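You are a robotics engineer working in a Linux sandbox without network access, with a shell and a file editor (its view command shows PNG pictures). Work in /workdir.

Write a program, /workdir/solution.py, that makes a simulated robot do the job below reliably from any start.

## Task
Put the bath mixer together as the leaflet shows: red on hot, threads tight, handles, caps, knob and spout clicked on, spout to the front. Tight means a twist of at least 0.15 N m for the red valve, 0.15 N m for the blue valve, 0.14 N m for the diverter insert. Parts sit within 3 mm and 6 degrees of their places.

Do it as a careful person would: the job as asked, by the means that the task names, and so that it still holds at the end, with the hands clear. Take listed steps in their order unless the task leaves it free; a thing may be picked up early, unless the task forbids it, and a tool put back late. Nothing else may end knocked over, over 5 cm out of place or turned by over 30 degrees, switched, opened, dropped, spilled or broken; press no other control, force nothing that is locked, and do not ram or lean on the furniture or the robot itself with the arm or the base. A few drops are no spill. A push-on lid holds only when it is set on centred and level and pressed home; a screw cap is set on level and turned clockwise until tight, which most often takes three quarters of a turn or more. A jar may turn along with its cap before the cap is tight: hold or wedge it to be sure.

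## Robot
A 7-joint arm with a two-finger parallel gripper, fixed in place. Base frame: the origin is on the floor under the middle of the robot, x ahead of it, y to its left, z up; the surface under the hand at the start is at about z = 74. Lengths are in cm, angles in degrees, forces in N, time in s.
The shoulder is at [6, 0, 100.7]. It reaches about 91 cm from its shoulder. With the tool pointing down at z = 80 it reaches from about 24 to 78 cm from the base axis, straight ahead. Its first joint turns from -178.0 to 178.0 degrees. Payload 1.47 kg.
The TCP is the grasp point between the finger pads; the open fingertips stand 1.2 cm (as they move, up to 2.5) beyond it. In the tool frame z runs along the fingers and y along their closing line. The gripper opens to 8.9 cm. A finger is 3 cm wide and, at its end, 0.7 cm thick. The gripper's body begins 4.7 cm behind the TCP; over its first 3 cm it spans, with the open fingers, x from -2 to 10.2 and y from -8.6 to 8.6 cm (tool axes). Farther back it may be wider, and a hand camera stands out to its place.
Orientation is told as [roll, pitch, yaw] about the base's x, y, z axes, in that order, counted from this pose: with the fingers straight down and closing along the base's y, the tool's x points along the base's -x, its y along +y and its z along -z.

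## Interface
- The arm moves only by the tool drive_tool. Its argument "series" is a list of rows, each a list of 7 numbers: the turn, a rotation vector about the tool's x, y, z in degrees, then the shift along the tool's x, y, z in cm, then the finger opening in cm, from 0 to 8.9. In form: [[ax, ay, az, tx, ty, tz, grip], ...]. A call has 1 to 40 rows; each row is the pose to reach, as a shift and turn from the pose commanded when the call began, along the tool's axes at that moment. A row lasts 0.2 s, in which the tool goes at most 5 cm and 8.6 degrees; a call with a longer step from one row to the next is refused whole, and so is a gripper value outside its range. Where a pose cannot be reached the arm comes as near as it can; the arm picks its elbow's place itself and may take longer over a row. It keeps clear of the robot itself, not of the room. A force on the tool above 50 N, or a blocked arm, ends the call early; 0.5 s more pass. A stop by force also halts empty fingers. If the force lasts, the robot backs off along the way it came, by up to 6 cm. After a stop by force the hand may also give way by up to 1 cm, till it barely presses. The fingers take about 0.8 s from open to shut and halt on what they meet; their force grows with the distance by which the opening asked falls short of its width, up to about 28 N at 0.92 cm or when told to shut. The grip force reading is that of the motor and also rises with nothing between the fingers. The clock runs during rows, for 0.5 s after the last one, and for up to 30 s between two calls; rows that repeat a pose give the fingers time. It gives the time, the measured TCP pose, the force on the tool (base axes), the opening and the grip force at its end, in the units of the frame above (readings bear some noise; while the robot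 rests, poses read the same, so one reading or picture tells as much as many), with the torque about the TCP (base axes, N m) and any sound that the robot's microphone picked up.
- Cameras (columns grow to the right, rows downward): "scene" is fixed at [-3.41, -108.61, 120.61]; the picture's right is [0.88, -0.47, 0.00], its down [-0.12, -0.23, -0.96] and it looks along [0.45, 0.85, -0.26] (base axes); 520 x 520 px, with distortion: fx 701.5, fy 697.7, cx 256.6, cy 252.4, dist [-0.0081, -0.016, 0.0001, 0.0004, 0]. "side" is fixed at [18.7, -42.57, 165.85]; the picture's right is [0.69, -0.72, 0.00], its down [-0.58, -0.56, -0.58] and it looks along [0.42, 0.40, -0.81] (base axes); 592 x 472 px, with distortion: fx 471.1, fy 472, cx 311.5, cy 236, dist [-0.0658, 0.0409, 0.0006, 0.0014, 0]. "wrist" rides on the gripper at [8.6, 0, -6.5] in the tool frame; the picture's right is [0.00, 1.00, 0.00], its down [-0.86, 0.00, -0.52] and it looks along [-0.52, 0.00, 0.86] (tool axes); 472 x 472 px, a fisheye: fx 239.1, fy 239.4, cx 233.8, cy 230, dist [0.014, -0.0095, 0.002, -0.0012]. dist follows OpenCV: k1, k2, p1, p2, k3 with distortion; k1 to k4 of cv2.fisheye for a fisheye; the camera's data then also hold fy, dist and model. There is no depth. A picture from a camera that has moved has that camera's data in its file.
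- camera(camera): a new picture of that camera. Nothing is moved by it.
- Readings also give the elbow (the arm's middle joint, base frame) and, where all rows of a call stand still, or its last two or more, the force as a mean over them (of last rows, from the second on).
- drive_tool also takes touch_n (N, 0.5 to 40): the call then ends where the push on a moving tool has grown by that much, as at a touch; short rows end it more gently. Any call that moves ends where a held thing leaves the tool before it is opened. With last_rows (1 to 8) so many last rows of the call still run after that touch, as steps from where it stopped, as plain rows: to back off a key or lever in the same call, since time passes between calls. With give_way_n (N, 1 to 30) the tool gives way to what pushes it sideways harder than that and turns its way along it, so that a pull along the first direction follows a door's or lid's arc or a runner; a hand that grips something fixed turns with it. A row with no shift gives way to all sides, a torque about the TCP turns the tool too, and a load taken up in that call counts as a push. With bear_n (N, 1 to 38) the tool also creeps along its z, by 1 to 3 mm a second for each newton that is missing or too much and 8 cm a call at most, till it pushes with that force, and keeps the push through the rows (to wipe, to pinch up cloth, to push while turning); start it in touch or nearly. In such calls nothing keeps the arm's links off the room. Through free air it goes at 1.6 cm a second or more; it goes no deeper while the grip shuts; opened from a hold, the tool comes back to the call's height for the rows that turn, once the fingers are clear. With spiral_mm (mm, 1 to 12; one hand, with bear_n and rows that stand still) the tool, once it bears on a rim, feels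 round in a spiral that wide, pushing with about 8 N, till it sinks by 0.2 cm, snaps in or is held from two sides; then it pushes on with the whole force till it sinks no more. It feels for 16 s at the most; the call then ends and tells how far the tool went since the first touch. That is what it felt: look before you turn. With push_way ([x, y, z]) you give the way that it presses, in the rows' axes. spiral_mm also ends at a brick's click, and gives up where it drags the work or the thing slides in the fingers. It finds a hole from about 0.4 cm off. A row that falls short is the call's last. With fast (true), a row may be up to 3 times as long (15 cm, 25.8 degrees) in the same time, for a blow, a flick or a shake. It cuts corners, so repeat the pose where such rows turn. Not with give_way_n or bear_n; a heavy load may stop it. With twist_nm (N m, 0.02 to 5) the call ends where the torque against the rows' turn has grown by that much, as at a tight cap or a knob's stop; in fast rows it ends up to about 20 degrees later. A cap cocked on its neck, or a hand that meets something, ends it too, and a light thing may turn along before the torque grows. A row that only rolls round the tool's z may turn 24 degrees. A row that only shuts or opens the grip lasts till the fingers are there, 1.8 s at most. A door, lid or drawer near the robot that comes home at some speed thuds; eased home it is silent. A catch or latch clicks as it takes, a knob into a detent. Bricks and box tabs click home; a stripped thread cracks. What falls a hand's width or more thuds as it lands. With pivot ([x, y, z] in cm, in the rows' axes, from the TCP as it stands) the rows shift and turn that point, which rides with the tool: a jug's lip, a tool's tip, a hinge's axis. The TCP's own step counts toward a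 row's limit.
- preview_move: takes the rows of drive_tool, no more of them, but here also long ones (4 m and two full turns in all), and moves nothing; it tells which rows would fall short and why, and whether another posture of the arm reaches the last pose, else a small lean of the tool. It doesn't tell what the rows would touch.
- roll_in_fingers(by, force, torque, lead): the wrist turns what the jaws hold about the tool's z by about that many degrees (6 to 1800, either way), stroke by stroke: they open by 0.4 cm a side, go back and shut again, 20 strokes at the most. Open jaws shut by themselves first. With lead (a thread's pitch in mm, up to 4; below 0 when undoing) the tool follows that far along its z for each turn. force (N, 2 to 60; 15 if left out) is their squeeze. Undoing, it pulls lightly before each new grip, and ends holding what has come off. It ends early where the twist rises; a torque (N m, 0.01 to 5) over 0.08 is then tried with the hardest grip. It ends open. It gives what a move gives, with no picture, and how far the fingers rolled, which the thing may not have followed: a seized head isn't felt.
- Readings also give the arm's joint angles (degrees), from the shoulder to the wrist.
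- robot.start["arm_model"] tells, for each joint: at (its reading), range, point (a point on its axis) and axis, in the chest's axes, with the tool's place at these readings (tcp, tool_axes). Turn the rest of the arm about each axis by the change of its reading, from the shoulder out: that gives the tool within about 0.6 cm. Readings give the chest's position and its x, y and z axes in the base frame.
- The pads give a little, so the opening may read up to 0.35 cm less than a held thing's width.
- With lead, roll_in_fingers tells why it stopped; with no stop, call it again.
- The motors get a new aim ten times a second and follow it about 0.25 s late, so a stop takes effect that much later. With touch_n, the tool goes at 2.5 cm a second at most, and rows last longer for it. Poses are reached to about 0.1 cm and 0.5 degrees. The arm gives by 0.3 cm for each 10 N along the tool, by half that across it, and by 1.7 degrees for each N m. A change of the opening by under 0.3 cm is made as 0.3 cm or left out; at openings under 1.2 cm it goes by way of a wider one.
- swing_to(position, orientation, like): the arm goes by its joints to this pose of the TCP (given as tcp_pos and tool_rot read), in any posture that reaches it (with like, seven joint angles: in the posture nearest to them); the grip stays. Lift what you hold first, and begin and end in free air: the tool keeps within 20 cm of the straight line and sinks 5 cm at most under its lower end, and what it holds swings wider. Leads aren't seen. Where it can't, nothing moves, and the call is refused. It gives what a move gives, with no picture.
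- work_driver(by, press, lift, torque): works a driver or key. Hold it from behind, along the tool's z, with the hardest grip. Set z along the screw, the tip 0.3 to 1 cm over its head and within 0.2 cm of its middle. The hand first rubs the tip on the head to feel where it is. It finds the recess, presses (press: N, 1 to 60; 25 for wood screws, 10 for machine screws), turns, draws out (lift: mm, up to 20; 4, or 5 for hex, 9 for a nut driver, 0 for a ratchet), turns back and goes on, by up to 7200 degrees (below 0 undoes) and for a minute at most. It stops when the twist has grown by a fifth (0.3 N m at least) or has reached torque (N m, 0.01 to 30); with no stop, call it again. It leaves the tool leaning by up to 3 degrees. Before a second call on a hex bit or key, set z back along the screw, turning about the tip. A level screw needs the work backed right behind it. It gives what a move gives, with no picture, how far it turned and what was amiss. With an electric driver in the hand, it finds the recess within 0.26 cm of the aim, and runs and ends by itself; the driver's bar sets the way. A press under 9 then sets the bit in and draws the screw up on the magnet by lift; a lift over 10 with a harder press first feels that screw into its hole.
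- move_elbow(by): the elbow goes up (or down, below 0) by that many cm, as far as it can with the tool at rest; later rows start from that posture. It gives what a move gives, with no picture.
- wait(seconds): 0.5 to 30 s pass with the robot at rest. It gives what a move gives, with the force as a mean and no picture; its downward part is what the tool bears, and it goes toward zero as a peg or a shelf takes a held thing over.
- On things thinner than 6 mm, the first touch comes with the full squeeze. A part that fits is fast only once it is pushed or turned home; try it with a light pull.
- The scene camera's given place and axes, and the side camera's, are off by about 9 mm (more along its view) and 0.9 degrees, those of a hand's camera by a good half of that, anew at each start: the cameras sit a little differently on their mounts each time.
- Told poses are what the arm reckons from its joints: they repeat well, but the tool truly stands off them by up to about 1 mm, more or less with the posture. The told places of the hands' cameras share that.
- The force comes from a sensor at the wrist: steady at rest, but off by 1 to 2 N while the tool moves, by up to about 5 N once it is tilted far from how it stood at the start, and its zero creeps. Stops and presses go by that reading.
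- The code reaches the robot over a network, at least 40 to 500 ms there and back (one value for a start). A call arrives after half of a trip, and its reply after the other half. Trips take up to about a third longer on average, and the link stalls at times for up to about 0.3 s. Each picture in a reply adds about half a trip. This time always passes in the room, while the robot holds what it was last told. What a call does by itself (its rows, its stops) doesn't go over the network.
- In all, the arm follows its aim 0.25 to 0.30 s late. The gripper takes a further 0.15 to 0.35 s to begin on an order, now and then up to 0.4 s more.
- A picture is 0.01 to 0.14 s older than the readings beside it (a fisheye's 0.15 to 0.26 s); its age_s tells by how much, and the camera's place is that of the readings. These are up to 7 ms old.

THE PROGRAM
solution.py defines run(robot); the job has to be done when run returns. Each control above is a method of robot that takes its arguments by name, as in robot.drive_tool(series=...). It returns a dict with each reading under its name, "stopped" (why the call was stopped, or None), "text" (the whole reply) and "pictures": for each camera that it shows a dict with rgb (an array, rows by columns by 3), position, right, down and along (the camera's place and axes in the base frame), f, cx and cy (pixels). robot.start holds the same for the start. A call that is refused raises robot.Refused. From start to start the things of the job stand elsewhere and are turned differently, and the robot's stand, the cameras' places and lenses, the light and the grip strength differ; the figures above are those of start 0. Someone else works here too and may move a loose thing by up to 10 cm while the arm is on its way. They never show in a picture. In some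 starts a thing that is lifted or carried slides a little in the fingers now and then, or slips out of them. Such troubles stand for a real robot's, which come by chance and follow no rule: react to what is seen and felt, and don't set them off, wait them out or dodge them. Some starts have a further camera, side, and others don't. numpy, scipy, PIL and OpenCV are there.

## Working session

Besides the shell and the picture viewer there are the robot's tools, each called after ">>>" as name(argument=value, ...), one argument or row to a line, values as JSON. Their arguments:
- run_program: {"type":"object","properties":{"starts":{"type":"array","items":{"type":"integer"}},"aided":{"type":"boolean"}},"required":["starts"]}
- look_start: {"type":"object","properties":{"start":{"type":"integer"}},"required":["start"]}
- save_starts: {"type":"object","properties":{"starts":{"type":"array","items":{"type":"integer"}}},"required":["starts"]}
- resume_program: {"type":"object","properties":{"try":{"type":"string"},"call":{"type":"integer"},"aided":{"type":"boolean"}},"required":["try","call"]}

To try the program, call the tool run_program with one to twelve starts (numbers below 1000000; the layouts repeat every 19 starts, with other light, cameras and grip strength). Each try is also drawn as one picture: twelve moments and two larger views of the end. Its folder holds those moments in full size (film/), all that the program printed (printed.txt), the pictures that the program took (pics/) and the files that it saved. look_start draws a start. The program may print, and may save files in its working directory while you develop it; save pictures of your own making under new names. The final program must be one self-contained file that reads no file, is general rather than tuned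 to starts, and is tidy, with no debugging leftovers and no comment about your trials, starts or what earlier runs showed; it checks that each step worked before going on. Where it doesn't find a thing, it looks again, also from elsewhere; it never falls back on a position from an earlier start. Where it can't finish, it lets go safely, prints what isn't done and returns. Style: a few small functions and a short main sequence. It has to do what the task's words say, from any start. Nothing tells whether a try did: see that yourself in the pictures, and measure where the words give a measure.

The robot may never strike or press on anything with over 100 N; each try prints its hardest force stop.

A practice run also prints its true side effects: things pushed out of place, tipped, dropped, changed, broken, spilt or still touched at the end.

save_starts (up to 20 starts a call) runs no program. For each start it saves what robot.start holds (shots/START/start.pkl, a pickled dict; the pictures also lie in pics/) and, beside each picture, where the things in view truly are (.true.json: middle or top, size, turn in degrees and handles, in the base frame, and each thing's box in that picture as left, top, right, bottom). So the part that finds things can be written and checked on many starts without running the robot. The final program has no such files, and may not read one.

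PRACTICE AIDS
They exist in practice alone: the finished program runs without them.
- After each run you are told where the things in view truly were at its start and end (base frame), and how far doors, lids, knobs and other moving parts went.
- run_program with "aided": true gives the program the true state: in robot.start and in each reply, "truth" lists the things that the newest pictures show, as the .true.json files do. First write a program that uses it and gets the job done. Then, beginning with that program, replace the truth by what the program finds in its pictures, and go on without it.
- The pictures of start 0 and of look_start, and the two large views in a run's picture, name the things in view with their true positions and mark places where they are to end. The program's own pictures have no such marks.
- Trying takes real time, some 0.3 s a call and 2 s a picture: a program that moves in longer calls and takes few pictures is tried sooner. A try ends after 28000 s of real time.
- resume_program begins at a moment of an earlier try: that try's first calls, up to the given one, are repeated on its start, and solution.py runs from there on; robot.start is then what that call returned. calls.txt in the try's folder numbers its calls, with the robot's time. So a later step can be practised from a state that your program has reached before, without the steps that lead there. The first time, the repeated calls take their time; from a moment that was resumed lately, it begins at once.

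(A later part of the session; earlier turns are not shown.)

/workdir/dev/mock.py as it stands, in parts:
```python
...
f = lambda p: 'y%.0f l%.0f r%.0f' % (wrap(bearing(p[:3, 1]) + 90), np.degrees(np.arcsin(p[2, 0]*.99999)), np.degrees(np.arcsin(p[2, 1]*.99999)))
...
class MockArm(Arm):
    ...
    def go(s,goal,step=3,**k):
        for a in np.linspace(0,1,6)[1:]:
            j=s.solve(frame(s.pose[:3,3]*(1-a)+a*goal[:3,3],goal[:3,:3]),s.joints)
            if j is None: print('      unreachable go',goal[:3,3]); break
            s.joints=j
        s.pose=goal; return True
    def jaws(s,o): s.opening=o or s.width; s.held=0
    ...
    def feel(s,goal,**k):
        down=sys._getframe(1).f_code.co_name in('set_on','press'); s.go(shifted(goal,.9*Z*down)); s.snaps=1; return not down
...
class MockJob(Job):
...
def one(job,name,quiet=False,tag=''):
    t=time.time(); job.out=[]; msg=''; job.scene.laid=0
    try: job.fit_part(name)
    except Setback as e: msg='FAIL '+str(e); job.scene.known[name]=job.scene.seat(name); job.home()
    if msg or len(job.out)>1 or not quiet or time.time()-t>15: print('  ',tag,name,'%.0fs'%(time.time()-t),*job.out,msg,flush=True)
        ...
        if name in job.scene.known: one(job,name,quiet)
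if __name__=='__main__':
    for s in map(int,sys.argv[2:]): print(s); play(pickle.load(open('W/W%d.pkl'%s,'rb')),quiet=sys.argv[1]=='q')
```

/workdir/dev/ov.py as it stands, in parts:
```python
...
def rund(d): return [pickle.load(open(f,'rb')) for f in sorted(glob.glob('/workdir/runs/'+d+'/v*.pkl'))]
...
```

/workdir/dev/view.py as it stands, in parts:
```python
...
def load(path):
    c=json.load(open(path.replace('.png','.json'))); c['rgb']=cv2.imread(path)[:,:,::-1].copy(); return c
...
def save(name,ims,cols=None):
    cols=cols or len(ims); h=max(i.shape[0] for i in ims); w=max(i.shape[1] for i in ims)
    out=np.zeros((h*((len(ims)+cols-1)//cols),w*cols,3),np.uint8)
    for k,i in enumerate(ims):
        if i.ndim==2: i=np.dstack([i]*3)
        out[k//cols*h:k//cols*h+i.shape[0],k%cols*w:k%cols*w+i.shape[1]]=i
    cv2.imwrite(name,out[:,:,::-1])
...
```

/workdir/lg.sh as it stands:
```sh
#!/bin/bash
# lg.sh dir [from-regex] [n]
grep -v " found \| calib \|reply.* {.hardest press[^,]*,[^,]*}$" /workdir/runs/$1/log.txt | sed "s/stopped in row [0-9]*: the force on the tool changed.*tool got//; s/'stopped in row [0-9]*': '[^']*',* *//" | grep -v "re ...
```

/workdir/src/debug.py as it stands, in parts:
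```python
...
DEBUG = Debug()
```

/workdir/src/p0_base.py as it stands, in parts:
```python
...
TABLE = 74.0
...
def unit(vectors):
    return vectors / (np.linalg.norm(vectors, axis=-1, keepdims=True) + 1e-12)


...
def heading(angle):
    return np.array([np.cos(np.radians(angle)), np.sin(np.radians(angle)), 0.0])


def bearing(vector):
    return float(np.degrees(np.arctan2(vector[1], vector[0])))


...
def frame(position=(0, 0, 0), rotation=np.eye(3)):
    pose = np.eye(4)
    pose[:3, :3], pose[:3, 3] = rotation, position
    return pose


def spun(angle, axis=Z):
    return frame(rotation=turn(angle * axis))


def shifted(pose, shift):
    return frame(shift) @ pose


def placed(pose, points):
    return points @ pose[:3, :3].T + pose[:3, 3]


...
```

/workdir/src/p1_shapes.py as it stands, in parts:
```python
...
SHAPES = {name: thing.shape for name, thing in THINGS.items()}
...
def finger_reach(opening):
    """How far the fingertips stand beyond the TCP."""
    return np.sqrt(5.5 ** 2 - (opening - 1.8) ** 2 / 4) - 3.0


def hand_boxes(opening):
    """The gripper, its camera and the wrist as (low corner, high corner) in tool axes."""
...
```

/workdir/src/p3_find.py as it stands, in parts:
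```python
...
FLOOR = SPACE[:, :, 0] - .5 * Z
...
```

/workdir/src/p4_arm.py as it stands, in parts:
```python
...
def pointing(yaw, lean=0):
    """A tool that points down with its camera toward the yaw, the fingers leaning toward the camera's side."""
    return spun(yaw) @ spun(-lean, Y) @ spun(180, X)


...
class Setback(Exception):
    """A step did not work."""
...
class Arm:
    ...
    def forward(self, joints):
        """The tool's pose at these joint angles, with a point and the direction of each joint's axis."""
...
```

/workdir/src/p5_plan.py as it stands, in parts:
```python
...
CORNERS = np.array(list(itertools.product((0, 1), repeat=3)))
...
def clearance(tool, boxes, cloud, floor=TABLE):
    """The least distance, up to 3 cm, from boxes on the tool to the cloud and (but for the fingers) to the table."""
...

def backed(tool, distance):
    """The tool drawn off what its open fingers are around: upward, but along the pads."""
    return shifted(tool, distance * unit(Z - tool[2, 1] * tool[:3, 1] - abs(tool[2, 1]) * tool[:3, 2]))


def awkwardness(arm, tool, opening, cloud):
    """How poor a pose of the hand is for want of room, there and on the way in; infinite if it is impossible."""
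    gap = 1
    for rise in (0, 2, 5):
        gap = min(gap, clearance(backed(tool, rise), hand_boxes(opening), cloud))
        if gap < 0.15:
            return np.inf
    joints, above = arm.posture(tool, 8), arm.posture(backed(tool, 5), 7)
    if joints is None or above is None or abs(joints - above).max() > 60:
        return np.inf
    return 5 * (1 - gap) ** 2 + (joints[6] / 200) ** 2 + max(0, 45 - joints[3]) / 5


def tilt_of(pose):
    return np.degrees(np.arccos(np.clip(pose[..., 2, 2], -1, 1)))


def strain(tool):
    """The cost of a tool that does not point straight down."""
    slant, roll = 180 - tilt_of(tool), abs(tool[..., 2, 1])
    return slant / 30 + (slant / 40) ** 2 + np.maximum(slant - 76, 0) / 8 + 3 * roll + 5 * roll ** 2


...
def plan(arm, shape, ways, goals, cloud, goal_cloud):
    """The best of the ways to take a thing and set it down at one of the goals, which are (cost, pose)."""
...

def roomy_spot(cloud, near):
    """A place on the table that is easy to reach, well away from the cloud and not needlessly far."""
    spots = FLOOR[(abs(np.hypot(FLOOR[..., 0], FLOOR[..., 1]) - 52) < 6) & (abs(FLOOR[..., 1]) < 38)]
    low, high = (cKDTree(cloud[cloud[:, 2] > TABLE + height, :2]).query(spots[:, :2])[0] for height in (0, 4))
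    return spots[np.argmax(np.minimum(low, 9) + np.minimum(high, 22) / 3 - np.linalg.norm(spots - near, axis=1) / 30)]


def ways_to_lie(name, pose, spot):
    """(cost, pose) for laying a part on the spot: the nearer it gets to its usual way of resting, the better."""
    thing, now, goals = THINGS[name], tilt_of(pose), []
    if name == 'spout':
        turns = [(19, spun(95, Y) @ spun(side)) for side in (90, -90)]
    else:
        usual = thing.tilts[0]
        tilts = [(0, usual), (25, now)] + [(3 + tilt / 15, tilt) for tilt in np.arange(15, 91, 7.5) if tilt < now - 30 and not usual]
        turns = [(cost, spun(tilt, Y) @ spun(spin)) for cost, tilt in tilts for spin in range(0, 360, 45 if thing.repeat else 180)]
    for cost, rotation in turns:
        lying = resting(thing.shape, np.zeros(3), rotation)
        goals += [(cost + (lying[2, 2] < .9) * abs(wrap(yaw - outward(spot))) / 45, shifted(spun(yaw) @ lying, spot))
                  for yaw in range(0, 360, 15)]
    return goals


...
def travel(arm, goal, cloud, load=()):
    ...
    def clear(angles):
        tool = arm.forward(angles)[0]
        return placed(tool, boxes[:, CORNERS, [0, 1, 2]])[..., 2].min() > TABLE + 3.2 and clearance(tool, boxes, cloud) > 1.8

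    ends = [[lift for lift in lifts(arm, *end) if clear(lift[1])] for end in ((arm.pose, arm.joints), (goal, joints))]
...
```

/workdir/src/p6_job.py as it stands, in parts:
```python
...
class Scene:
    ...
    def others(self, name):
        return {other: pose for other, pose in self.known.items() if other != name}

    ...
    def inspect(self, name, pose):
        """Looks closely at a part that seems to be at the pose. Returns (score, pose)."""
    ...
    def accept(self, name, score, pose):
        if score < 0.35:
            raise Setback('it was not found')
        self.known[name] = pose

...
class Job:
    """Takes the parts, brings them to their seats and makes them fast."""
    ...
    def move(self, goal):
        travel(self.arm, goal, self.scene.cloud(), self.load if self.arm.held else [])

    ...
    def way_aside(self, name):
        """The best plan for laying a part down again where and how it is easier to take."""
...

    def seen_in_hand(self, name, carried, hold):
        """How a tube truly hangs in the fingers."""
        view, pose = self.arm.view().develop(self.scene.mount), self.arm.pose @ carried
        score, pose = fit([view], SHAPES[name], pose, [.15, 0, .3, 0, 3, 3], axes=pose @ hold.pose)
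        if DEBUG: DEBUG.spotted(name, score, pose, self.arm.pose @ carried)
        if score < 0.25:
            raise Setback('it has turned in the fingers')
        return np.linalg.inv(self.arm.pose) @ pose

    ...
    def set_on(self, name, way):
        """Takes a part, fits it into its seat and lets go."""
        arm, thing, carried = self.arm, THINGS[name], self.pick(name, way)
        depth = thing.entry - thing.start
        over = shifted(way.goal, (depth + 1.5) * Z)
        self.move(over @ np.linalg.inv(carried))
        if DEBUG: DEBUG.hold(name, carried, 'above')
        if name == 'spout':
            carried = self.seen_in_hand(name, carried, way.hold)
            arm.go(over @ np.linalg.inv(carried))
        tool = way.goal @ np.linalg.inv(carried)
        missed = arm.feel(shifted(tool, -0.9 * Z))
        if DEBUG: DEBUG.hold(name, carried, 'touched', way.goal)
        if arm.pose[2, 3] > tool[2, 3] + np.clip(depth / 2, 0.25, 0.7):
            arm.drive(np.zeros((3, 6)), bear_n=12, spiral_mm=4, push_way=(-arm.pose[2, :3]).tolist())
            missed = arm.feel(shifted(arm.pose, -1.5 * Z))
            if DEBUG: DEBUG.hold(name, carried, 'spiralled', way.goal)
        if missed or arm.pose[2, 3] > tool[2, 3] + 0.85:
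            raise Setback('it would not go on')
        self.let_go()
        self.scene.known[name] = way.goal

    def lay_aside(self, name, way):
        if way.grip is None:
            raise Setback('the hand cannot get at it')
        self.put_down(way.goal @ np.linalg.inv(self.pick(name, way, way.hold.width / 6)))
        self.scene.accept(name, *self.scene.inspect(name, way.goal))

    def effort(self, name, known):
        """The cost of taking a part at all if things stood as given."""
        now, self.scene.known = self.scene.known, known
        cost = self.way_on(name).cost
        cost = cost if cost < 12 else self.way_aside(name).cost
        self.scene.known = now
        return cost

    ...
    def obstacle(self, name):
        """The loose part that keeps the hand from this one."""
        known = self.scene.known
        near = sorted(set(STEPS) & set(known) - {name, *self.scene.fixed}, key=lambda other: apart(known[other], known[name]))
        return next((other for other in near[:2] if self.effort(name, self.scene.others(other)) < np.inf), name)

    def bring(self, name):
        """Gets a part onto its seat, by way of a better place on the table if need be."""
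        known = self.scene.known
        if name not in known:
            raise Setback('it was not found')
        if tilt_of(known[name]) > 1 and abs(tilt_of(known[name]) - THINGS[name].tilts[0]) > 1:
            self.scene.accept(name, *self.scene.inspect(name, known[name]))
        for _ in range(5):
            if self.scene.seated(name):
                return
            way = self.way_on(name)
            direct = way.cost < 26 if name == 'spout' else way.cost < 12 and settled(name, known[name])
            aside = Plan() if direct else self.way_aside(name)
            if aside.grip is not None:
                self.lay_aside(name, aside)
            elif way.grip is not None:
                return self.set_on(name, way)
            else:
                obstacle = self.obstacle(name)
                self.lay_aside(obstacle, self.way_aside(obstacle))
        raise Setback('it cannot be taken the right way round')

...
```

View /workdir/runs/034_start77/film.png

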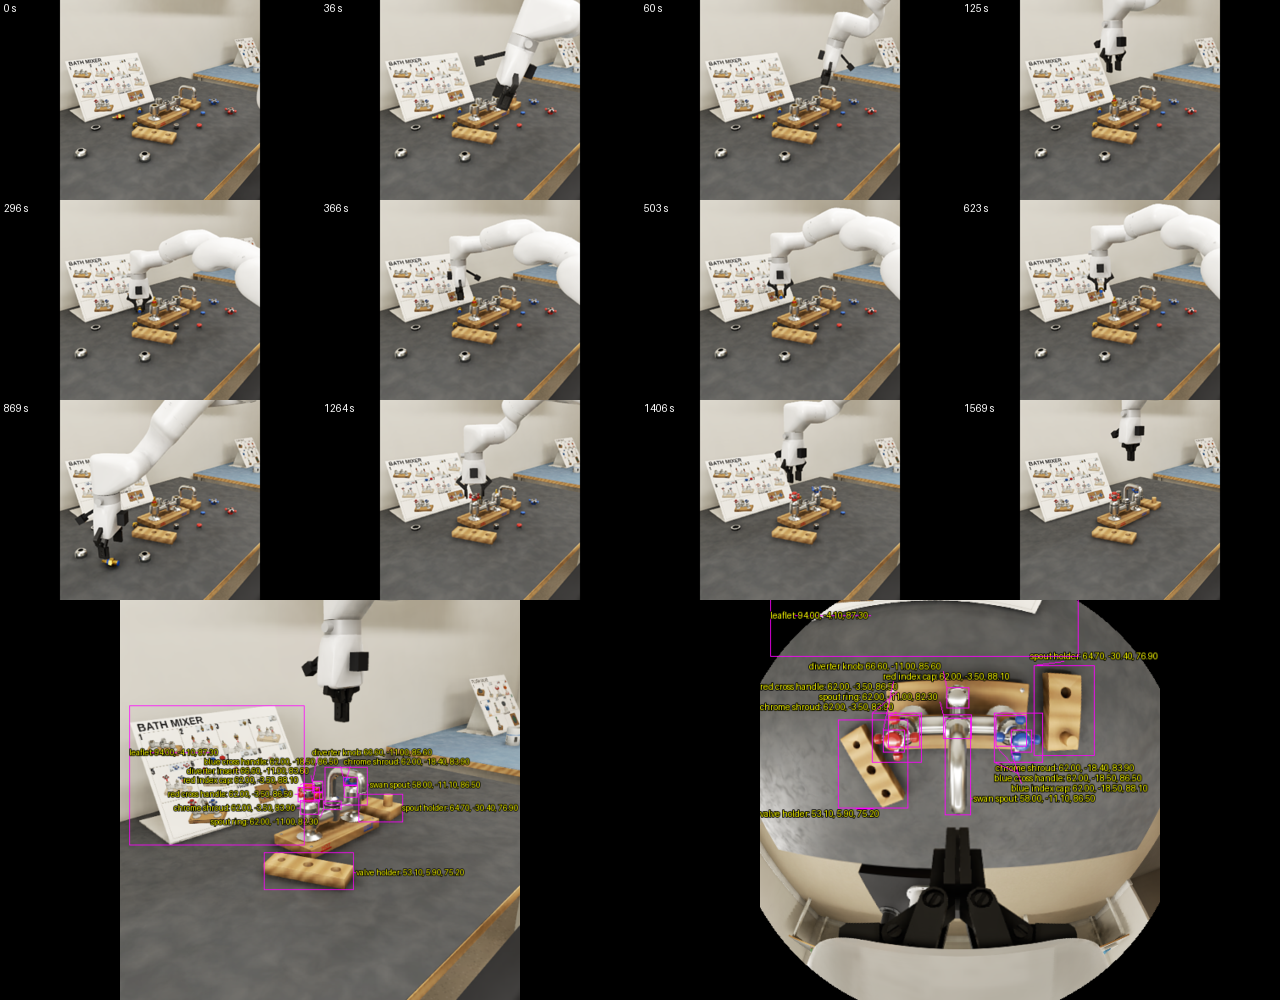

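```bash
cd /workdir/dev; cat ov.py; cat > wr.py <<'E'
from mock import *
import glob,re,ast
arm=Arm(R)
for d in sorted(glob.glob('/workdir/runs/0[23]*/trace.txt')):
    rows=[]
    for l in open(d):
        L=re.findall(r'\[[^\]]*\]',l)
        j=np.array(ast.literal_eval(L[3])); tcp=np.array(ast.literal_eval(L[0])); p,pts,ax=arm.forward(j)
        dz=tcp[2]-p[2,3]
        rows.append((pts[4][2]+dz-74,l.split()[0],j[5],tcp[2],'blocked' in l,pts[4][:2].round(0), ax[5].round(1)))
    rows.sort(key=lambda r:r[0]); print(d[14:25],['%.1f #%s j6 %.0f z%.1f %s %s'%(r[0],r[1],r[2],r[3],'B'*r[4],r[6]) for r in rows[:1]], ['%.1f'%r[0] for r in rows if r[4]])
E
export OMP_NUM_THREADS=1 OPENBLAS_NUM_THREADS=1; python3 wr.py
```

```text
import sys,glob,pickle,os,time
DEBUG=False
for f in sorted(glob.glob('/workdir/src/p[0-6]*.py')): exec(compile(open(f).read(),f,'exec'))
np.set_printoptions(precision=2, suppress=True, linewidth=170)
from view import save
DOWN=np.diag([-1.,1,-1])
def rund(d): return [pickle.load(open(f,'rb')) for f in sorted(glob.glob('/workdir/runs/'+d+'/v*.pkl'))]
def mk(c): return View(c,frame(c['tcp'],Rotation.from_euler('xyz',c['rpy'],degrees=True).as_matrix()@DOWN),c.get('opening',8.87))
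def views(d,n=99):
    V=[mk(c) for c in rund(d)]; f='/tmp/mount_%s.npy'%d
    if not os.path.exists(f): np.save(f,calibrate(V[:n]))
    m=np.load(f); return [v.develop(m) for v in V]
def crop(v,name,pose,size=None,px=380,draw=True):
    sh=SHAPES[name] if isinstance(name,str) else name; t=placed(pose,sh.middle); eye=v.pose[:3,3]; d=unit(t-eye); size=size or np.linalg.norm(np.ptp(sh.cloud,axis=0))*1.05
    r=np.cross(d,Z); r=unit(r) if np.linalg.norm(r)>.2 else unit(np.cross(d,X)); dn=np.cross(d,r)
    u=(np.arange(px)+.5)/px*size-size/2; P=t+u[None,:,None]*r+u[:,None,None]*dn; m=v.pixels(P)
    im=cv2.remap(v.picture['rgb'],m[...,0].astype(np.float32),m[...,1].astype(np.float32),cv2.INTER_CUBIC).copy()
    if draw:
        e=placed(np.linalg.inv(pose),eye); face=((e-sh.facets.mean(1))*sh.normals).sum(1)>0; l,rr=face[sh.sides.T]
        act=(l!=rr)|(l&rr&sh.sharp); E=placed(pose,sh.edges[act])-eye; E=E/np.maximum(E@d,.1)[...,None]*np.linalg.norm(t-eye)
        q=(np.stack([E@r,E@dn],-1)+size/2)/size*px-.5; ov=im.copy()
        cv2.polylines(ov,list((q*16).astype(np.int32)),False,(0,255,0),1,cv2.LINE_AA,4); im=cv2.addWeighted(im,.45,ov,.55,0)
    return im
def lying(c,yaw,name):
    p=frame(c)@spun(yaw)@spun(90,Y); return p@frame(-SHAPES[name].middle)
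def truths(V):
    T={}
    for v in V:
        for x in v.picture.get('truth') or []: T[(x['name'],tuple(x['centre']))]=x
    return list(T.values())
S12=(0,1,2,4,5,6,7,8,9,10,11,12)
NAMES={'chrome shroud':'shroud','spout ring':'ring','diverter knob':'knob','red index cap':'red cap','blue index cap':'blue cap','red cross handle':'red handle','blue cross handle':'blue handle','diverter insert':'insert','swan spout':'spout'}
def kind(x): return NAMES.get(x['name'],x['name'])
020_start5/ ['14.0 #15 j6 -71 z89.0  [0.3 1.  0.1]'] []
021_start19 ['8.7 #164 j6 -60 z77.0  [-0.1  1.  -0. ]'] []
021_start21 ['9.5 #81 j6 -78 z85.0  [0.3 1.  0. ]'] []
021_start22 ['10.0 #79 j6 -71 z85.1  [0.3 1.  0. ]'] []
021_start24 ['9.7 #115 j6 -74 z84.6  [0. 1. 0.]'] []
021_start26 ['9.8 #80 j6 -71 z84.9  [ 0.3  1.  -0. ]'] []
021_start27 ['9.1 #126 j6 -72 z85.0  [ 0.3  1.  -0. ]'] []
021_start29 ['5.6 #128 j6 -86 z85.0  [0. 1. 0.]'] []
021_start32 ['10.0 #65 j6 -78 z85.0  [-0.3  1.   0. ]'] []
021_start33 ['9.9 #64 j6 -77 z84.8  [-0.3  1.  -0. ]'] []
021_start35 ['9.9 #49 j6 -77 z85.1  [-0.3  1.   0. ]'] []
021_start36 ['9.9 #78 j6 -79 z84.9  [ 0.3  1.  -0. ]'] []
021_start37 ['9.6 #53 j6 -78 z84.9  [-0.3  1.   0. ]'] []
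023_start38 ['9.7 #179 j6 -79 z85.0  [ 0.3  1.  -0. ]'] []
024_start41 ['8.5 #360 j6 -86 z76.8  [-0.2  1.   0.1]'] []
024_start42 ['9.7 #160 j6 -78 z84.9  [0.  1.  0.1]'] []
024_start45 ['8.8 #138 j6 -76 z76.7  [ 0.4  0.9 -0.2]'] []
024_start46 ['10.1 #107 j6 -69 z85.2  [ 0.3  1.  -0. ]'] []
024_start47 ['13.4 #107 j6 -67 z85.1  [ 0.3  1.  -0. ]'] []
024_start48 ['6.8 #175 j6 -83 z85.1  [-0.  1. -0.]'] []
024_start50 ['10.0 #71 j6 -74 z85.1  [ 0.3  1.  -0. ]'] []
024_start51 ['9.8 #100 j6 -79 z85.0  [-0.3  1.   0. ]'] []
024_start52 ['34.3 #41 j6 -2 z94.3  [-0.1  1.   0. ]'] []
024_start54 ['9.9 #69 j6 -77 z85.0  [-0.3  1.   0. ]'] []
024_start55 ['9.9 #106 j6 -79 z84.9  [ 0.3  1.  -0. ]'] []
025_start50 ['39.8 #11 j6 60 z89.2  [0. 1. 0.]'] []
026_start42 ['23.3 #52 j6 105 z90.6  [ 0.8 -0.2  0.6]'] []
027_start47 ['42.9 #39 j6 58 z92.3  [0. 1. 0.]'] []
028_start42 ['37.4 #31 j6 49 z86.8  [ 0.  1. -0.]'] []
029_start42 ['43.2 #1 j6 59 z92.6  [ 0.  1. -0.]'] []
030_start61 ['34.3 #42 j6 -2 z94.3  [0.1 1.  0. ]'] []
030_start63 ['34.3 #41 j6 -2 z94.3  [0.2 1.  0. ]'] []
030_start64 ['34.3 #42 j6 -1 z94.3  [0.1 1.  0. ]'] []
030_start65 ['34.3 #42 j6 -1 z94.3  [ 0.2  1.  -0. ]'] []
030_start66 ['34.3 #41 j6 -2 z94.3  [-0.  1. -0.]'] []
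030_start69 ['34.4 #42 j6 -1 z94.3  [0.1 1.  0. ]'] []
030_start70 ['34.4 #41 j6 -2 z94.3  [-0.  1.  0.]'] []
030_start71 ['34.4 #41 j6 -2 z94.3  [0. 1. 0.]'] []
030_start72 ['34.3 #41 j6 -2 z94.3  [-0.  1.  0.]'] []
030_start73 ['34.4 #42 j6 -2 z94.4  [-0.2  1.  -0. ]'] []
030_start74 ['34.3 #41 j6 -2 z94.3  [-0.  1. -0.]'] []
030_start75 ['34.3 #41 j6 -2 z94.3  [-0.2  1.  -0. ]'] []
031_start61 ['9.9 #140 j6 -78 z84.9  [ 0.2  1.  -0.1]'] []
031_start63 ['9.7 #69 j6 -76 z84.9  [-0.3  1.   0. ]'] []
031_start64 ['9.7 #69 j6 -73 z84.9  [-0.  1. -0.]'] []
031_start65 ['10.0 #106 j6 -69 z85.2  [ 0.3  1.  -0. ]'] []
031_start66 ['9.5 #207 j6 -75 z84.9  [ 0.3  1.  -0. ]'] []
031_start69 ['10.0 #109 j6 -78 z85.0  [ 0.2  1.  -0. ]'] []
032_start47 ['34.2 #41 j6 -2 z94.3  [0. 1. 0.]'] []
032_start61 ['23.5 #117 j6 106 z90.7  [ 0.8 -0.1  0.6]'] []
032_start63 ['34.4 #41 j6 -2 z94.3  [0.2 1.  0. ]'] []
032_start64 ['34.4 #43 j6 -1 z94.3  [ 0.1  1.  -0. ]'] []
033_start47 ['22.7 #100 j6 110 z90.6  [ 0.8 -0.1  0.6]'] []
033_start61 ['22.7 #104 j6 109 z90.6  [ 0.8 -0.1  0.6]'] []
033_start63 ['20.9 #239 j6 100 z89.9  [-0.9 -0.2 -0.5]'] []
033_start64 ['21.9 #166 j6 114 z90.7  [ 0.7 -0.1  0.7]'] []
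034_start76 ['9.7 #68 j6 -75 z84.8  [ 0.3  1.  -0. ]'] []
034_start77 ['3.8 #424 j6 -82 z85.6 B [-0.3  1.  -0.1]'] ['3.8', '3.8', '3.8', '3.8', '3.8', '3.8', '3.8', '3.8', '3.8', '3.8', '3.8', '3.8', '3.8', '3.8', '3.8', '3.8', '3.8', '3.9', '4.9', '4.9', '5.0', '5.0', '5.0', '5.0', '5.0', '5.2']
034_start80 ['10.1 #188 j6 -78 z85.0  [ 0.2  1.  -0.1]'] []
034_start84 ['10.2 #137 j6 -69 z85.3  [ 0.3  1.  -0. ]'] []
034_start85 ['13.6 #109 j6 -68 z85.2  [0.3 0.9 0.1]'] []
034_start88 ['10.0 #109 j6 -80 z85.1  [0.3 1.  0.1]'] []
034_start89 ['9.8 #100 j6 -75 z84.9  [-0.5  0.9  0. ]'] []
```

```bash
cd /workdir/src; python3 - <<'E'
def sub(f,a,b):
    s=open(f).read(); assert s.count(a)==1,(f,a,s.count(a)); open(f,'w').write(s.replace(a,b))
sub('p5_plan.py','''def backed(tool, distance):''','''def wrist_is_clear(wrist, cloud):
    return min(np.linalg.norm(cloud - wrist, axis=1).min(initial=99), wrist[2] - TABLE) > 8.3


def backed(tool, distance):''')
sub('p5_plan.py','''abs(joints - above).max() > 60:''','''abs(joints - above).max() > 60 or not wrist_is_clear(arm.forward(joints)[1][4], cloud):''')
sub('p5_plan.py','''        tool = arm.forward(angles)[0]
        return placed(tool, boxes[:, CORNERS, [0, 1, 2]])[..., 2].min() > TABLE + 3.2 and clearance(tool, boxes, cloud) > 1.8
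''','''        tool, points, _ = arm.forward(angles)
        lowest = placed(tool, boxes[:, CORNERS, [0, 1, 2]])[..., 2].min()
        return lowest > TABLE + 3.2 and clearance(tool, boxes, cloud) > 1.8 and wrist_is_clear(points[4], cloud)
''')
E
cd ../dev; cat fmt.sh; cat odd.py; cat > g76.py <<'E'
from mock import *
C=rund('034_start76'); k=[c for c in C if 'insert' in c['known']][-1]['known']
pickle.dump(k,open('/tmp/k76.pkl','wb'))
for n,p in k.items(): print(n,placed(p,SHAPES[n].middle),bearing(p[:3,0]),bearing(p[:3,2]),tilt_of(p))
job=MockJob(dict(k)); job.scene.fixed+=['red valve','blue valve']
for without in (None,'spout','blue cap','blue valve','spout holder'):
    t=time.time(); print(without,job.effort('insert',job.scene.others(without)),time.time()-t)
print(job.obstacle('insert'))
E
python3 g76.py; awk '$1>=134&&$1<=138' ../runs/034_start76/trace.txt
```

```text
sed -E 's/[a-z]+ ?[a-z]*\[/ [/g; s/ y-?[0-9]+ l/ l/g; s/>y-?[0-9]+ l/>l/g; s/ r-?0//g' | cut -c1-220
from mock import *
# odd.py seed n : random odd poses
rng=np.random.default_rng(int(sys.argv[1])); names=sys.argv[3:] or STEPS
for it in range(int(sys.argv[2])):
    L=int(rng.integers(19)); W=pickle.load(open('W/W%d.pkl'%L,'rb')); name=names[it%len(names)].replace('_',' '); th=THINGS[name]
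    job=MockJob(W)
    for e in STEPS[:STEPS.index(name)]: W[e]=job.scene.seat(e); job.scene.fixed.append(e)
    tree=cKDTree(job.scene.cloud(name))
    for _ in range(999):
        a=rng.random(); p=W[name][:3,3]*a+job.scene.seat(name)[:3,3]*(1-a)+rng.normal(0,6,3); p[2]=74
        rot=spun(rng.uniform(0,360))@(spun(95,Y)@spun(rng.choice([90,-90])) if name=='spout' else spun(float(os.environ.get("T",rng.choice(th.tilts))),Y))
        pose=resting(th.shape,p,rot)
        c=placed(pose,th.shape.cloud)
        m=placed(np.linalg.inv(W['mixer']),c)
        if tree.query(c[::5])[0].min()>.3 and not ((abs(m[:,0]-1)<6)&(abs(m[:,1])<12)).any() and c[:,0].max()<80: break
    W[name]=pose
    one(job,name,tag='L%d %s t%.0f d%.1f'%(L,p[:2].round(),tilt_of(pose),tree.query(c[::5])[0].min()))
mixer [62.88 -0.99 78.38] -0.03120233124801465 0.0 8.537736462515939e-07
red valve [61.88  6.52 83.9 ] -0.03120233124801465 0.0 8.537736462515939e-07
blue valve [61.88 -8.48 83.9 ] -0.03120233124801465 0.0 8.537736462515939e-07
leaflet [85.64  4.9  87.19] 6.17684596127621 0.0 0.0
valve holder [58.85 18.93 75.2 ] -0.18584436506920904 0.0 0.0
spout holder [ 66.14 -23.37  76.9 ] 166.2950681482929 0.0 0.0
spout [ 65.97 -23.34  80.33] -13.513697705740165 0.0 0.0
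red handle [ 47.34 -32.95  75.3 ] 2.374706001783484 0.0 1.2074182697257333e-06
red cap [53.52 -4.75 74.8 ] 0.0 0.0 0.0
red shroud [65.77 29.38 75.1 ] 0.0 0.0 0.0
blue handle [ 64.56 -34.48  75.3 ] 0.07740056522529931 0.0 0.0
blue cap [ 54.57 -20.57  74.8 ] 0.0 0.0 0.0
blue shroud [73.37 36.09 75.1 ] 0.0 0.0 0.0
ring [40.95 30.44 74.5 ] 0.0 0.0 0.0
knob [45.38 37.66 75.2 ] 0.0 0.0 0.0
insert [ 64.37 -17.08  75.14] -124.9963386119845 -70.12609808342486 87.47598665106008
None inf 48.58057999610901
spout 7.807018793701607 12.97983694076538
blue cap inf 49.793309926986694
blue valve inf 46.98389506340027
spout holder 10.017044307207346 17.735028505325317
spout
135 430.5 [67.15, -16.1, 77.06] [-0.1, -15.0, 152.0] [-0.9, 0.5, -0.2] 0.61 [-15.3, 59.7, -1.2, 56.4, 4.3, 78.6, 10.6] 
137 432.1 [67.16, -16.09, 81.07] [-0.1, -15.0, 152.0] [-0.7, 0.4, 0.1] 0.0 [-15.3, 57.0, -1.2, 54.7, 4.2, 83.0, 10.9] stopped in row 4: the held thing left the tool; the commande
138 433.3 [67.2, -16.08, 84.09] [-0.1, -15.0, 152.0] [-0.5, 0.0, 0.1] 0.0 [-15.4, 55.8, -1.3, 51.9, 4.2, 87.1, 11.1] 
```

```bash
cd /workdir/src; python3 - <<'E'
def sub(f,a,b):
    s=open(f).read(); assert s.count(a)==1,(f,a,s.count(a)); open(f,'w').write(s.replace(a,b))
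sub('p5_plan.py','''def roomy_spot(cloud, near):
    """A place on the table that is easy to reach, well away from the cloud and not needlessly far."""
    spots = FLOOR[(abs(np.hypot(FLOOR[..., 0], FLOOR[..., 1]) - 52) < 6) & (abs(FLOOR[..., 1]) < 38)]
    low, high = (cKDTree(cloud[cloud[:, 2] > TABLE + height, :2]).query(spots[:, :2])[0] for height in (0, 4))
    return spots[np.argmax(np.minimum(low, 9) + np.minimum(high, 22) / 3 - np.linalg.norm(spots - near, axis=1) / 30)]
''','''def room(cloud, spots):
    """How far the spots are from the cloud, above all from its tall parts."""
    low, high = (cKDTree(cloud[cloud[:, 2] > TABLE + height, :2]).query(spots[:, :2])[0] for height in (0, 4))
    return np.minimum(low, 9) + np.minimum(high, 22) / 3


def roomy_spot(cloud, near):
    """A place on the table that is easy to reach, well away from the cloud and not needlessly far."""
    spots = FLOOR[(abs(np.hypot(FLOOR[..., 0], FLOOR[..., 1]) - 52) < 6) & (abs(FLOOR[..., 1]) < 38)]
    return spots[np.argmax(room(cloud, spots) - np.linalg.norm(spots - near, axis=1) / 30)]


def slides(body, cloud):
    """(cost, shift) for the ways in which a body can slide without running into the cloud."""
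    tree, shifts = cKDTree(cloud[cloud[:, 2] > body[:, 2].min() + .3]), [np.zeros(3)]
    for steps in (np.outer(range(10), heading(angle)) for angle in range(0, 360, 15)):
        gaps = tree.query(body + steps[:, None])[0].min(1)
        shifts += list(steps[np.cumprod(gaps > min(gaps[0], .5) - .25) > 0][3::2])
    ends = body.mean(0) + shifts
    gains = room(cloud, ends) + room(cloud, ends)[0] * -1 - np.maximum(abs(np.hypot(*ends.T[:2]) - 55) - 15, 0) / 2
    return [(np.linalg.norm(shift) / 4 - gain, shift) for gain, shift in zip(gains[1:], shifts[1:])]


def shove(arm, body, cloud):
    """Where the shut fingers begin to push a body out of a tight spot, and the shift that does it; None if none does."""
    hands = [pointing(yaw, lean) @ spun(roll, X) @ frame(-finger_reach(0) * Z)
             for yaw in range(0, 360, 15) for lean in range(-45, 46, 15) for roll in (-15, 0, 15)]
    boxes, strains = hand_boxes(0), strain(np.array(hands))
    ways = [(cost + extra / 2 + 2 * max(0, hand[:3, 2] @ unit(shift)), shift, hand)
            for cost, shift in slides(body, cloud) for extra, hand in zip(strains, hands)]
    for _, shift, hand in sorted(ways, key=lambda way: way[0]):
        tips, way = placed(hand, boxes[:2, CORNERS, [0, 1, 2]]), unit(shift)
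        behind = (tips @ way).max() + .4 - ((body - body.mean(0)) @ way).min()
        start = shifted(hand, body.mean(0) * (X + Y) - behind * way + (body[:, 2].min() + .3 - tips[..., 2].min()) * Z)
        around = np.vstack([cloud, body])
        if awkwardness(arm, start, 0, around) < np.inf and all(
                awkwardness(arm, shifted(start, share * shift), 0, cloud) < np.inf for share in (1, .66, .33)):
            return start, shift
    return None
''')
E
cd ../dev; cat > g76.py <<'E'
from mock import *
k=pickle.load(open('/tmp/k76.pkl','rb'))
job=MockJob(dict(k)); job.scene.fixed+=['red valve','blue valve']
t=time.time(); body=placed(k['insert'],SHAPES['insert'].cloud[::5]); cloud=job.scene.cloud('insert')
S=slides(body,cloud); print(len(S),len(cloud),len(body),time.time()-t,sorted(S,key=lambda s:s[0])[:4])
r=shove(job.arm,body,cloud); print(time.time()-t, r and (r[0][:3,3],f(r[0]),r[1]))
t=time.time(); w=job.way_aside('spout'); print(w.cost,time.time()-t)
E
export OMP_NUM_THREADS=1 OPENBLAS_NUM_THREADS=1; python3 g76.py
```

```text
18 31568 98 0.04883933067321777 [(np.float64(-0.3624967028578431), array([2.9 , 0.78, 0.  ])), (np.float64(-0.19608231460160397), array([3., 0., 0.])), (np.float64(0.3452093305516888), array([5., 0., 0.])), (np.float64(0.3483067789814971), array([2.6, 1.5, 0. ]))]
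4.714118003845215 (array([ 67.86, -17.26,  76.99]), 'y45 l-15 r0', array([-2.9 ,  0.78,  0.  ]))
inf 2.1895010471343994
```

```bash
cd /workdir/src; grep -n "def room\|def slides\|def shove\|def wrist_is_clear\|def guarded" *.py; cd ../dev; cat > g76.py <<'E'
from mock import *
k=pickle.load(open('/tmp/k76.pkl','rb'))
job=MockJob(dict(k)); job.scene.fixed+=['red valve','blue valve']
body=placed(k['insert'],SHAPES['insert'].cloud[::5]); cloud=job.scene.cloud('insert')
m=body.mean(0)
for c,s in slides(body,cloud): print(round(c,2),s,room(cloud,(m+s)[None]))
print(room(cloud,m[None]))
E
export OMP_NUM_THREADS=1 OPENBLAS_NUM_THREADS=1; python3 g76.py; cd ..; ./lg.sh 034_start84 "===== spout" 60
```

```text
p5_plan.py:19:def wrist_is_clear(wrist, cloud):
p5_plan.py:118:def room(cloud, spots):
p5_plan.py:124:def roomy_spot(cloud, near):
p5_plan.py:130:def slides(body, cloud):
p5_plan.py:141:def shove(arm, body, cloud):
p6_job.py:349:    def guarded(self, subject):
-0.2 [3. 0. 0.] [5.08]
0.35 [5. 0. 0.] [5.7]
1.3 [7. 0. 0.] [6.22]
2.1 [9. 0. 0.] [6.9]
-0.36 [2.9  0.78 0.  ] [5.24]
0.77 [4.83 1.29 0.  ] [5.05]
1.51 [6.76 1.81 0.  ] [5.7]
1.21 [8.69 2.33 0.  ] [7.39]
0.35 [2.6 1.5 0. ] [4.53]
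0.89 [-2.6  1.5  0. ] [3.99]
0.63 [-2.9   0.78  0.  ] [4.24]
0.99 [-4.83  1.29  0.  ] [4.39]
1.87 [-6.76  1.81  0.  ] [4.]
2.16 [-8.69  2.33  0.  ] [4.22]
0.84 [ 2.9  -0.78  0.  ] [4.04]
2.15 [ 4.83 -1.29  0.  ] [3.97]
3.83 [ 6.76 -1.81  0.  ] [3.8]
5.29 [ 8.69 -2.33  0.  ] [3.84]
[4.13]
552/1208 ===== spout
552/1208 plan 1.77 [ 65.11 -30.34 86. ] yaw -12 lean 0 roll 0 open 3.6 -> [ 62.58 -10.96 92.1 ] yaw 0 lean 0 roll 0
556/1215 spot v110 0.88 moved [ 0.05 -0.06 0. ] e [-0.1 -0.06 -0.03] tilt 0 yaw -102.0
559/1219 spot v111 0.8 moved [ 0. -0.03 0. ] e [-0.08 0.05 -0.03] tilt 0 yaw -102.0
561/1221 gripped v112 o 1.96 e [-0.1 0.06 -0.03] tilt 0 yaw -103.0 
566/1228 above v113 o 2.0 e [-0.35 0.14 -0.51] tilt 4 yaw -90.0 
567/1228 spot v114 0.5 moved [0.09 0.04 0.01] e [-0.19 0.12 -0.32] tilt 4 yaw -90.0
571/1233 touched v115 o 2.0 e [-0.17 0.05 -0.3 ] tilt 6 yaw -90.0 from goal [ 0.06 -0.02 2.37]
572/1238 reply [63.31, -10.52, 94.28] [-0.3, -0.1, 2.7] 1.96 stopped in row 3: the force on the tool passed its limit at 50 N (the {'the tool went since the first touch': [0.19, 0.39, -0.32]}
575/1241 spiralled v116 o 2.0 e [-0.08 -0.07 -0.14] tilt 4 yaw -90.0 from goal [0.29 0.17 0.53]
575/1241 !!!! Setback('it would not go on')
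589/1266 NEW PLACE swan spout [59.4, -26.4, 76.7] tilt 104
613/1297 guess spout 0.79 [ 59.75 -26.51 76.8 ] tilt 103 e [-0.21 -0.03 -0.05] tilt 104 yaw 172.0
627/1348 option spout 0.77 [ 59.69 -26.43 76.71] tilt 104 e [-0.15 -0.11 0.04] tilt 104 yaw 172.0
627/1348 guess spout 0.37 [69.86 -7.62 86.38] tilt 0 e [-10.48 -18.81 -9.87] tilt 104 yaw 172.0
627/1348 guess spout 0.29 [24.11 13.05 80.58] tilt 88 e [ 35.09 -39.47 -3.91] tilt 104 yaw 172.0
627/1348 ===== spout
640/1370 option spout 0.78 [ 59.71 -26.43 76.72] tilt 104 e [-0.17 -0.1 0.04] tilt 104 yaw 172.0
640/1370 plan 23.74 [ 55.98 -23.49 77.56] yaw 217 lean -27 roll -14 open 3.6 -> [ 62.42 -13.09 90.7 ] yaw 248 lean -0 roll 90
645/1390 spot v134 0.72 moved [0.14 0. 0. ] e [-0.3 -0.07 0.04] tilt 104 yaw 172.0
648/1394 spot v135 0.59 moved [-0.04 0.05 0. ] e [-0.26 -0.11 0.04] tilt 104 yaw 172.0
650/1396 gripped v136 o 2.0 e [-0.24 -0.1 -0. ] tilt 104 yaw 173.0 
655/1405 above v137 o 2.0 e [-0.23 -0.18 0.07] tilt 1 yaw -90.0 
656/1405 spot v138 0.59 moved [-0.28 -0.06 0. ] e [ 0.05 -0.13 0.07] tilt 1 yaw -90.0
661/1412 touched v139 o 2.0 e [ 0.07 -0. 0.12] tilt 0 yaw -89.0 from goal [-0.07 -0.03 -0.14]
670/1431 square 2.0 [0.3 0.1 0.8] [-0.04, 0.05, 0.01]
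676/1441 top 0.06 0
683/1453 reply [64.88, -10.95, 93.96] [-0.2, -0.4, 26.0] 0.0 {'heard': 'snap'}
683/1453 press [-0.2 -0.4 26. ] -0.02 1
685/1455 true [([63.0, -10.9, 86.5], -90.0, 0)]
```

```bash
cd /workdir/src; python3 - <<'E'
def sub(f,a,b):
    s=open(f).read(); assert s.count(a)==1,(f,a,s.count(a)); open(f,'w').write(s.replace(a,b))
s=open('p5_plan.py').read()
i=s.index('def slides(body, cloud):'); j=s.index('def ways_to_lie(')
s=s[:i]+'''def slides(body, cloud):
    """(cost, shift) for the ways in which a body can slide freely; the more room it has then, the lower the cost."""
    tree, shifts = cKDTree(cloud[cloud[:, 2] > body[:, 2].min() + .3]), []
    for steps in (np.outer(range(10), heading(angle)) for angle in range(0, 360, 15)):
        gaps = tree.query(body + steps[:, None])[0].min(1)
        shifts += list(steps[np.cumprod(gaps > min(gaps[0], .5) - .25) > 0][3::2])
    ends = body.mean(0) + np.reshape(shifts, (-1, 3))
    return zip(np.maximum(abs(np.hypot(ends[:, 0], ends[:, 1]) - 55) - 18, 0) - room(cloud, ends), shifts)


def push_plan(arm, body, cloud):
    """Where the shut fingers begin to push a body out of a tight spot, and the shift that does it; None if none does."""
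    hands = np.array([pointing(yaw, lean) @ spun(roll, X) @ frame(-finger_reach(0) * Z)
                      for yaw in range(0, 360, 15) for lean in range(-45, 46, 15) for roll in (-15, 0, 15)])
    middle, around, fingertips = body.mean(0) * (X + Y), np.vstack([cloud, body]), hand_boxes(0)[:2, CORNERS, [0, 1, 2]]
    ways = [(cost + extra + 2 * max(0, hand[:3, 2] @ unit(shift)), shift, hand)
            for cost, shift in slides(body, cloud) for extra, hand in zip(strain(hands), hands)]
    for _, shift, hand in sorted(ways, key=lambda way: way[0]):
        tips, ahead = placed(hand, fingertips), unit(shift)
        behind = (tips @ ahead).max() + .5 - ((body - middle) @ ahead).min()
        start = shifted(hand, middle - behind * ahead + (body[:, 2].min() + .35 - tips[..., 2].min()) * Z)
        if all(awkwardness(arm, shifted(start, share * shift), 0, cloud if share else around) < np.inf for share in (0, 1, .66, .33)):
            return start, shift
    return None


'''+s[j:]
open('p5_plan.py','w').write(s)
sub('p6_job.py','''            missed = arm.feel(shifted(arm.pose, -1.5 * Z))
''','''            missed = arm.feel(shifted(arm.pose, ((tool - arm.pose)[2, 3] - 0.9) * Z))
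''')
sub('p6_job.py','''    def bring(self, name):''','''    def dislodge(self, name):
        """Pushes a part that the fingers cannot get around to where there is more room, or clears away what hems it in."""
        arm, pose = self.arm, self.scene.known[name]
        push = push_plan(arm, placed(pose, SHAPES[name].cloud[::3]), self.scene.cloud(name))
        if push is None:
            obstacle = self.obstacle(name)
            return self.lay_aside(obstacle, self.way_aside(obstacle))
        start, shift = push
        if DEBUG: DEBUG.plan('push', 0, start, 0, shifted(start, shift))
        arm.jaws(0)
        self.move(backed(start, 5))
        if not arm.feel(start):
            raise Setback('something is in the way of the fingers')
        arm.feel(shifted(start, shift))
        pose = shifted(pose, (arm.pose - start)[:3, 3] - 0.5 * unit(shift))
        arm.go(backed(shifted(arm.pose, -0.3 * unit(shift)), 5), step=1.5)
        self.scene.accept(name, *self.scene.inspect(name, pose))

    def bring(self, name):''')
sub('p6_job.py','''                obstacle = self.obstacle(name)
                self.lay_aside(obstacle, self.way_aside(obstacle))
        raise''','''                self.dislodge(name)
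        raise''')
E
cd ../dev; python3 - <<'E'
s=open('mock.py').read()
s=s.replace("    def seen_in_hand","    def dislodge(s,name):\n        p=s.scene.known[name]; s.scene.laid=0; s.out.append('PUSH'); Job.dislodge(s,name); s.out.append(str((s.scene.known[name]-p)[:2,3].round()))\n    def seen_in_hand")
open('mock.py','w').write(s)
s=open('odd.py').read()
s=s.replace("if tree.query(c[::5])[0].min()>.3 and","if .1<tree.query(c[::5])[0].min()<float(os.environ.get('D',99)) and")
open('odd.py','w').write(s)
E
cat > g76.py <<'E'
from mock import *
k=pickle.load(open('/tmp/k76.pkl','rb'))
job=MockJob(dict(k)); job.scene.fixed+=['red valve','blue valve']
one(job,'insert')
E
export OMP_NUM_THREADS=1 OPENBLAS_NUM_THREADS=1; (python3 g76.py; D=0.8 timeout 480 python3 odd.py 1 24 | bash fmt.sh) > /tmp/o1.txt & D=0.8 timeout 540 python3 odd.py 2 24 | bash fmt.sh > /tmp/o2.txt; wait; cat /tmp/o1.txt /tmp/o2.txt
```

```text
    insert 56s PUSH [-4.  1.] insert[4.2 w2.5 y111 l-3 r15>y120 l0 r0 t87>90] insert[7.6 w2.5 y-60 l-30 r0>y-0 l60 r0 t90>0] 
   L8 [69.  4.] t90 d0.1 red valve 52s PUSH [-9.  0.]  [12.1 w3.0 l-11 r14>l-15 t90>90]  [7.1 w2.6 l-15>l75 t90>0] 
   L1 [ 72. -16.] t90 d0.3 blue valve 7s  [1.4 w2.6 l0>l0 t90>90]  [7.1 w2.6 l-15>l75 t90>0] 
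   L10 [77. -1.] t65 d0.5 insert 196s PUSH FAIL the hand cannot get at it
   L0 [69. 15.] t0 d0.1 red shroud 1s  [1.1 w4.1 l0>l0 t0>0] 
   L14 [51.  3.] t0 d0.3 blue shroud 1s  [1.0 w4.1 l0>l0 t0>0] 
   L12 [ 41. -16.] t180 d0.1 red handle 12s  [22.4 w5.9 l60>l-30 t180>90]  [4.4 w4.7 l-27>l30 t58>0] 
   L4 [ 60. -26.] t58 d0.2 blue handle 10s  [15.5 w1.4 l-4 r37>l-30 t58>23]  [1.0 w4.7 l0>l0 t0>0] 
   L15 [56. 10.] t50 d0.4 red cap 21s  [31.0 w2.2 l-17>l-17 t50>50]  [4.2 w2.2 l-12>l37 t50>0] 
   L17 [ 55. -13.] t50 d0.6 blue cap 17s  [37.2 w2.3 l-3 r1>l9 r-19 t50>50]  [4.2 w2.2 l-12>l37 t50>0] 
   L13 [55. -1.] t0 d0.5 ring 6 [9.3 w3.9 l52>l52 t0>0] 
   L17 [64. 13.] t83 d0.3 knob 9 [9.9 w2.4 l-29 r-15>l52 t83>0]  [0.0 w2.4 l0>l0 t0>0] 
   L15 [50. 24.] t90 d0.2 red valve 4s  [7.1 w0.8 l-7>l-7 t90>90]  [7.1 w2.6 l-15>l75 t90>0] 
   L18 [47.  9.] t0 d0.1 blue valve 1s  [0.6 w2.6 l0>l0 t0>0] 
   L7 [ 56. -11.] t0 d0.1 insert 1 [0.8 w2.5 l0>l0 t0>0] 
   L5 [59. 14.] t0 d0.4 red shroud 2s  [2.4 w4.1 l-7>l-7 t0>0] 
   L6 [58. 14.] t0 d0.5 blue shroud 1s  [1.0 w4.1 l0>l0 t0>0] 
   L6 [ 49. -36.] t0 d0.2 red handle 1s  [1.7 w4.7 l-7>l-7 t0>0] 
   L2 [ 58. -32.] t0 d0.7 blue handle 1s  [5.5 w4.7 l-15>l-15 t0>0] 
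   L3 [61. 21.] t50 d0.1 red cap 173s PUSH FAIL the hand cannot get at it
   L13 [ 58. -10.] t0 d0.5 blue cap 3s  [5.0 w2.2 l0>l0 t0>0] 
   L2 [55. -7.] t90 d0.2 ring 23 [14.4 w3.9 l0 r30>l37 t90>53]  [7.8 w3.9 l-30>l60 t90>0] 
   L17 [76.  3.] t180 d0.2 knob 67s PUSH [-2.  8.]  [27.1 w2.4 l0>l0 t180>180]  [17.4 w2.4 l60>l-30 t180>90]  [8.8 w2.4 l-30>l52 t83>0] 
```

```bash
cd /workdir/src; python3 - <<'E'
s=open('p5_plan.py').read()
i=s.index('def push_plan('); j=s.index('def ways_to_lie(')
s=s[:i]+'''def push_plan(arm, body, cloud):
    """Where the shut fingers begin to push a body out of a tight spot, and the shift that does it; None if none does."""
    hands = np.array([pointing(yaw, lean) @ spun(roll, X) @ frame(-finger_reach(0) * Z)
                      for yaw in range(0, 360, 15) for lean in range(-45, 46, 15) for roll in (-15, 0, 15)])
    middle, boxes, around = body.mean(0) * (X + Y), hand_boxes(0), np.vstack([cloud, body])
    near = around[np.linalg.norm(around - body.mean(0), axis=1) < 9][::2]
    ways = [(cost + extra + 2 * max(0, hand[:3, 2] @ unit(shift)) + 2 * abs(aside), shift, hand, aside)
            for cost, shift in slides(body, cloud) for extra, hand in zip(strain(hands), hands) for aside in (0, -.7, .7)]
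    for _, shift, hand, aside in sorted(ways, key=lambda way: way[0]):
        tips, ahead = placed(hand, boxes[:2, CORNERS, [0, 1, 2]]), unit(shift)
        behind, height = (tips @ ahead).max() - ((body - middle) @ ahead).min(), body[:, 2].min() - tips[..., 2].min()
        start = shifted(hand, middle - (behind + .5) * ahead + aside * np.cross(Z, ahead) + (height + .35) * Z)
        if clearance(start, boxes[:8], near) > .15 and all(
                awkwardness(arm, shifted(start, share * shift), 0, cloud if share else around) < np.inf for share in (0, 1, .66, .33)):
            return start, shift
    return None


'''+s[j:]
open('p5_plan.py','w').write(s)
E
cd ../dev; sed -i 's/^    one(job,name,tag/    if str(it) in os.environ.get("I",str(it)).split(): pickle.dump(W,open("\/tmp\/odd%s_%d.pkl"%(sys.argv[1],it),"wb")); one(job,name,tag/' odd.py
export OMP_NUM_THREADS=1 OPENBLAS_NUM_THREADS=1; (I=2 D=0.8 timeout 480 python3 odd.py 1 3 | bash fmt.sh) > /tmp/o1.txt & I=7 D=0.8 timeout 540 python3 odd.py 2 8 | bash fmt.sh > /tmp/o2.txt; wait; cat /tmp/o1.txt /tmp/o2.txt
```

```text
   L10 [77. -1.] t65 d0.5 insert 139s PUSH FAIL the hand cannot get at it
   L3 [61. 21.] t50 d0.1 red cap 96s PUSH FAIL the hand cannot get at it
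```

```bash
cd /workdir/dev; cat > top.py <<'E'
from mock import *
def top(W,name,extra=(),size=44,px=600):
    m=placed(W[name],SHAPES[name].middle); im=np.full((px,px,3),30,np.uint8)
    P=[(placed(p,SHAPES[n].cloud),n==name) for n,p in W.items()]
    pts=np.vstack([np.c_[c,np.full(len(c),k)] for c,k in P]+[np.c_[e,np.full(len(e),2)] for e in extra]); pts=pts[np.argsort(pts[:,2]+20*(pts[:,3]>0))]
    for x,y,z,k in pts:
        u,v=int(px/2-(y-m[1])*px/size),int(px/2-(x-m[0])*px/size); g=int(np.clip(70+(z-74)*14,0,255))
        cv2.circle(im,(u,v),2,[(g,g,g),(255,60,60),(60,255,60)][int(k)],-1)
    return im
if __name__=='__main__':
    from PIL import Image
    Image.fromarray(np.hstack([top(pickle.load(open(f,'rb')),n.replace('_',' ')) for f,n in zip(sys.argv[1::2],sys.argv[2::2])])).save('/tmp/top.png')
E
python3 top.py /tmp/odd1_2.pkl insert /tmp/odd2_7.pkl red_cap
```

```text
(no output)
```

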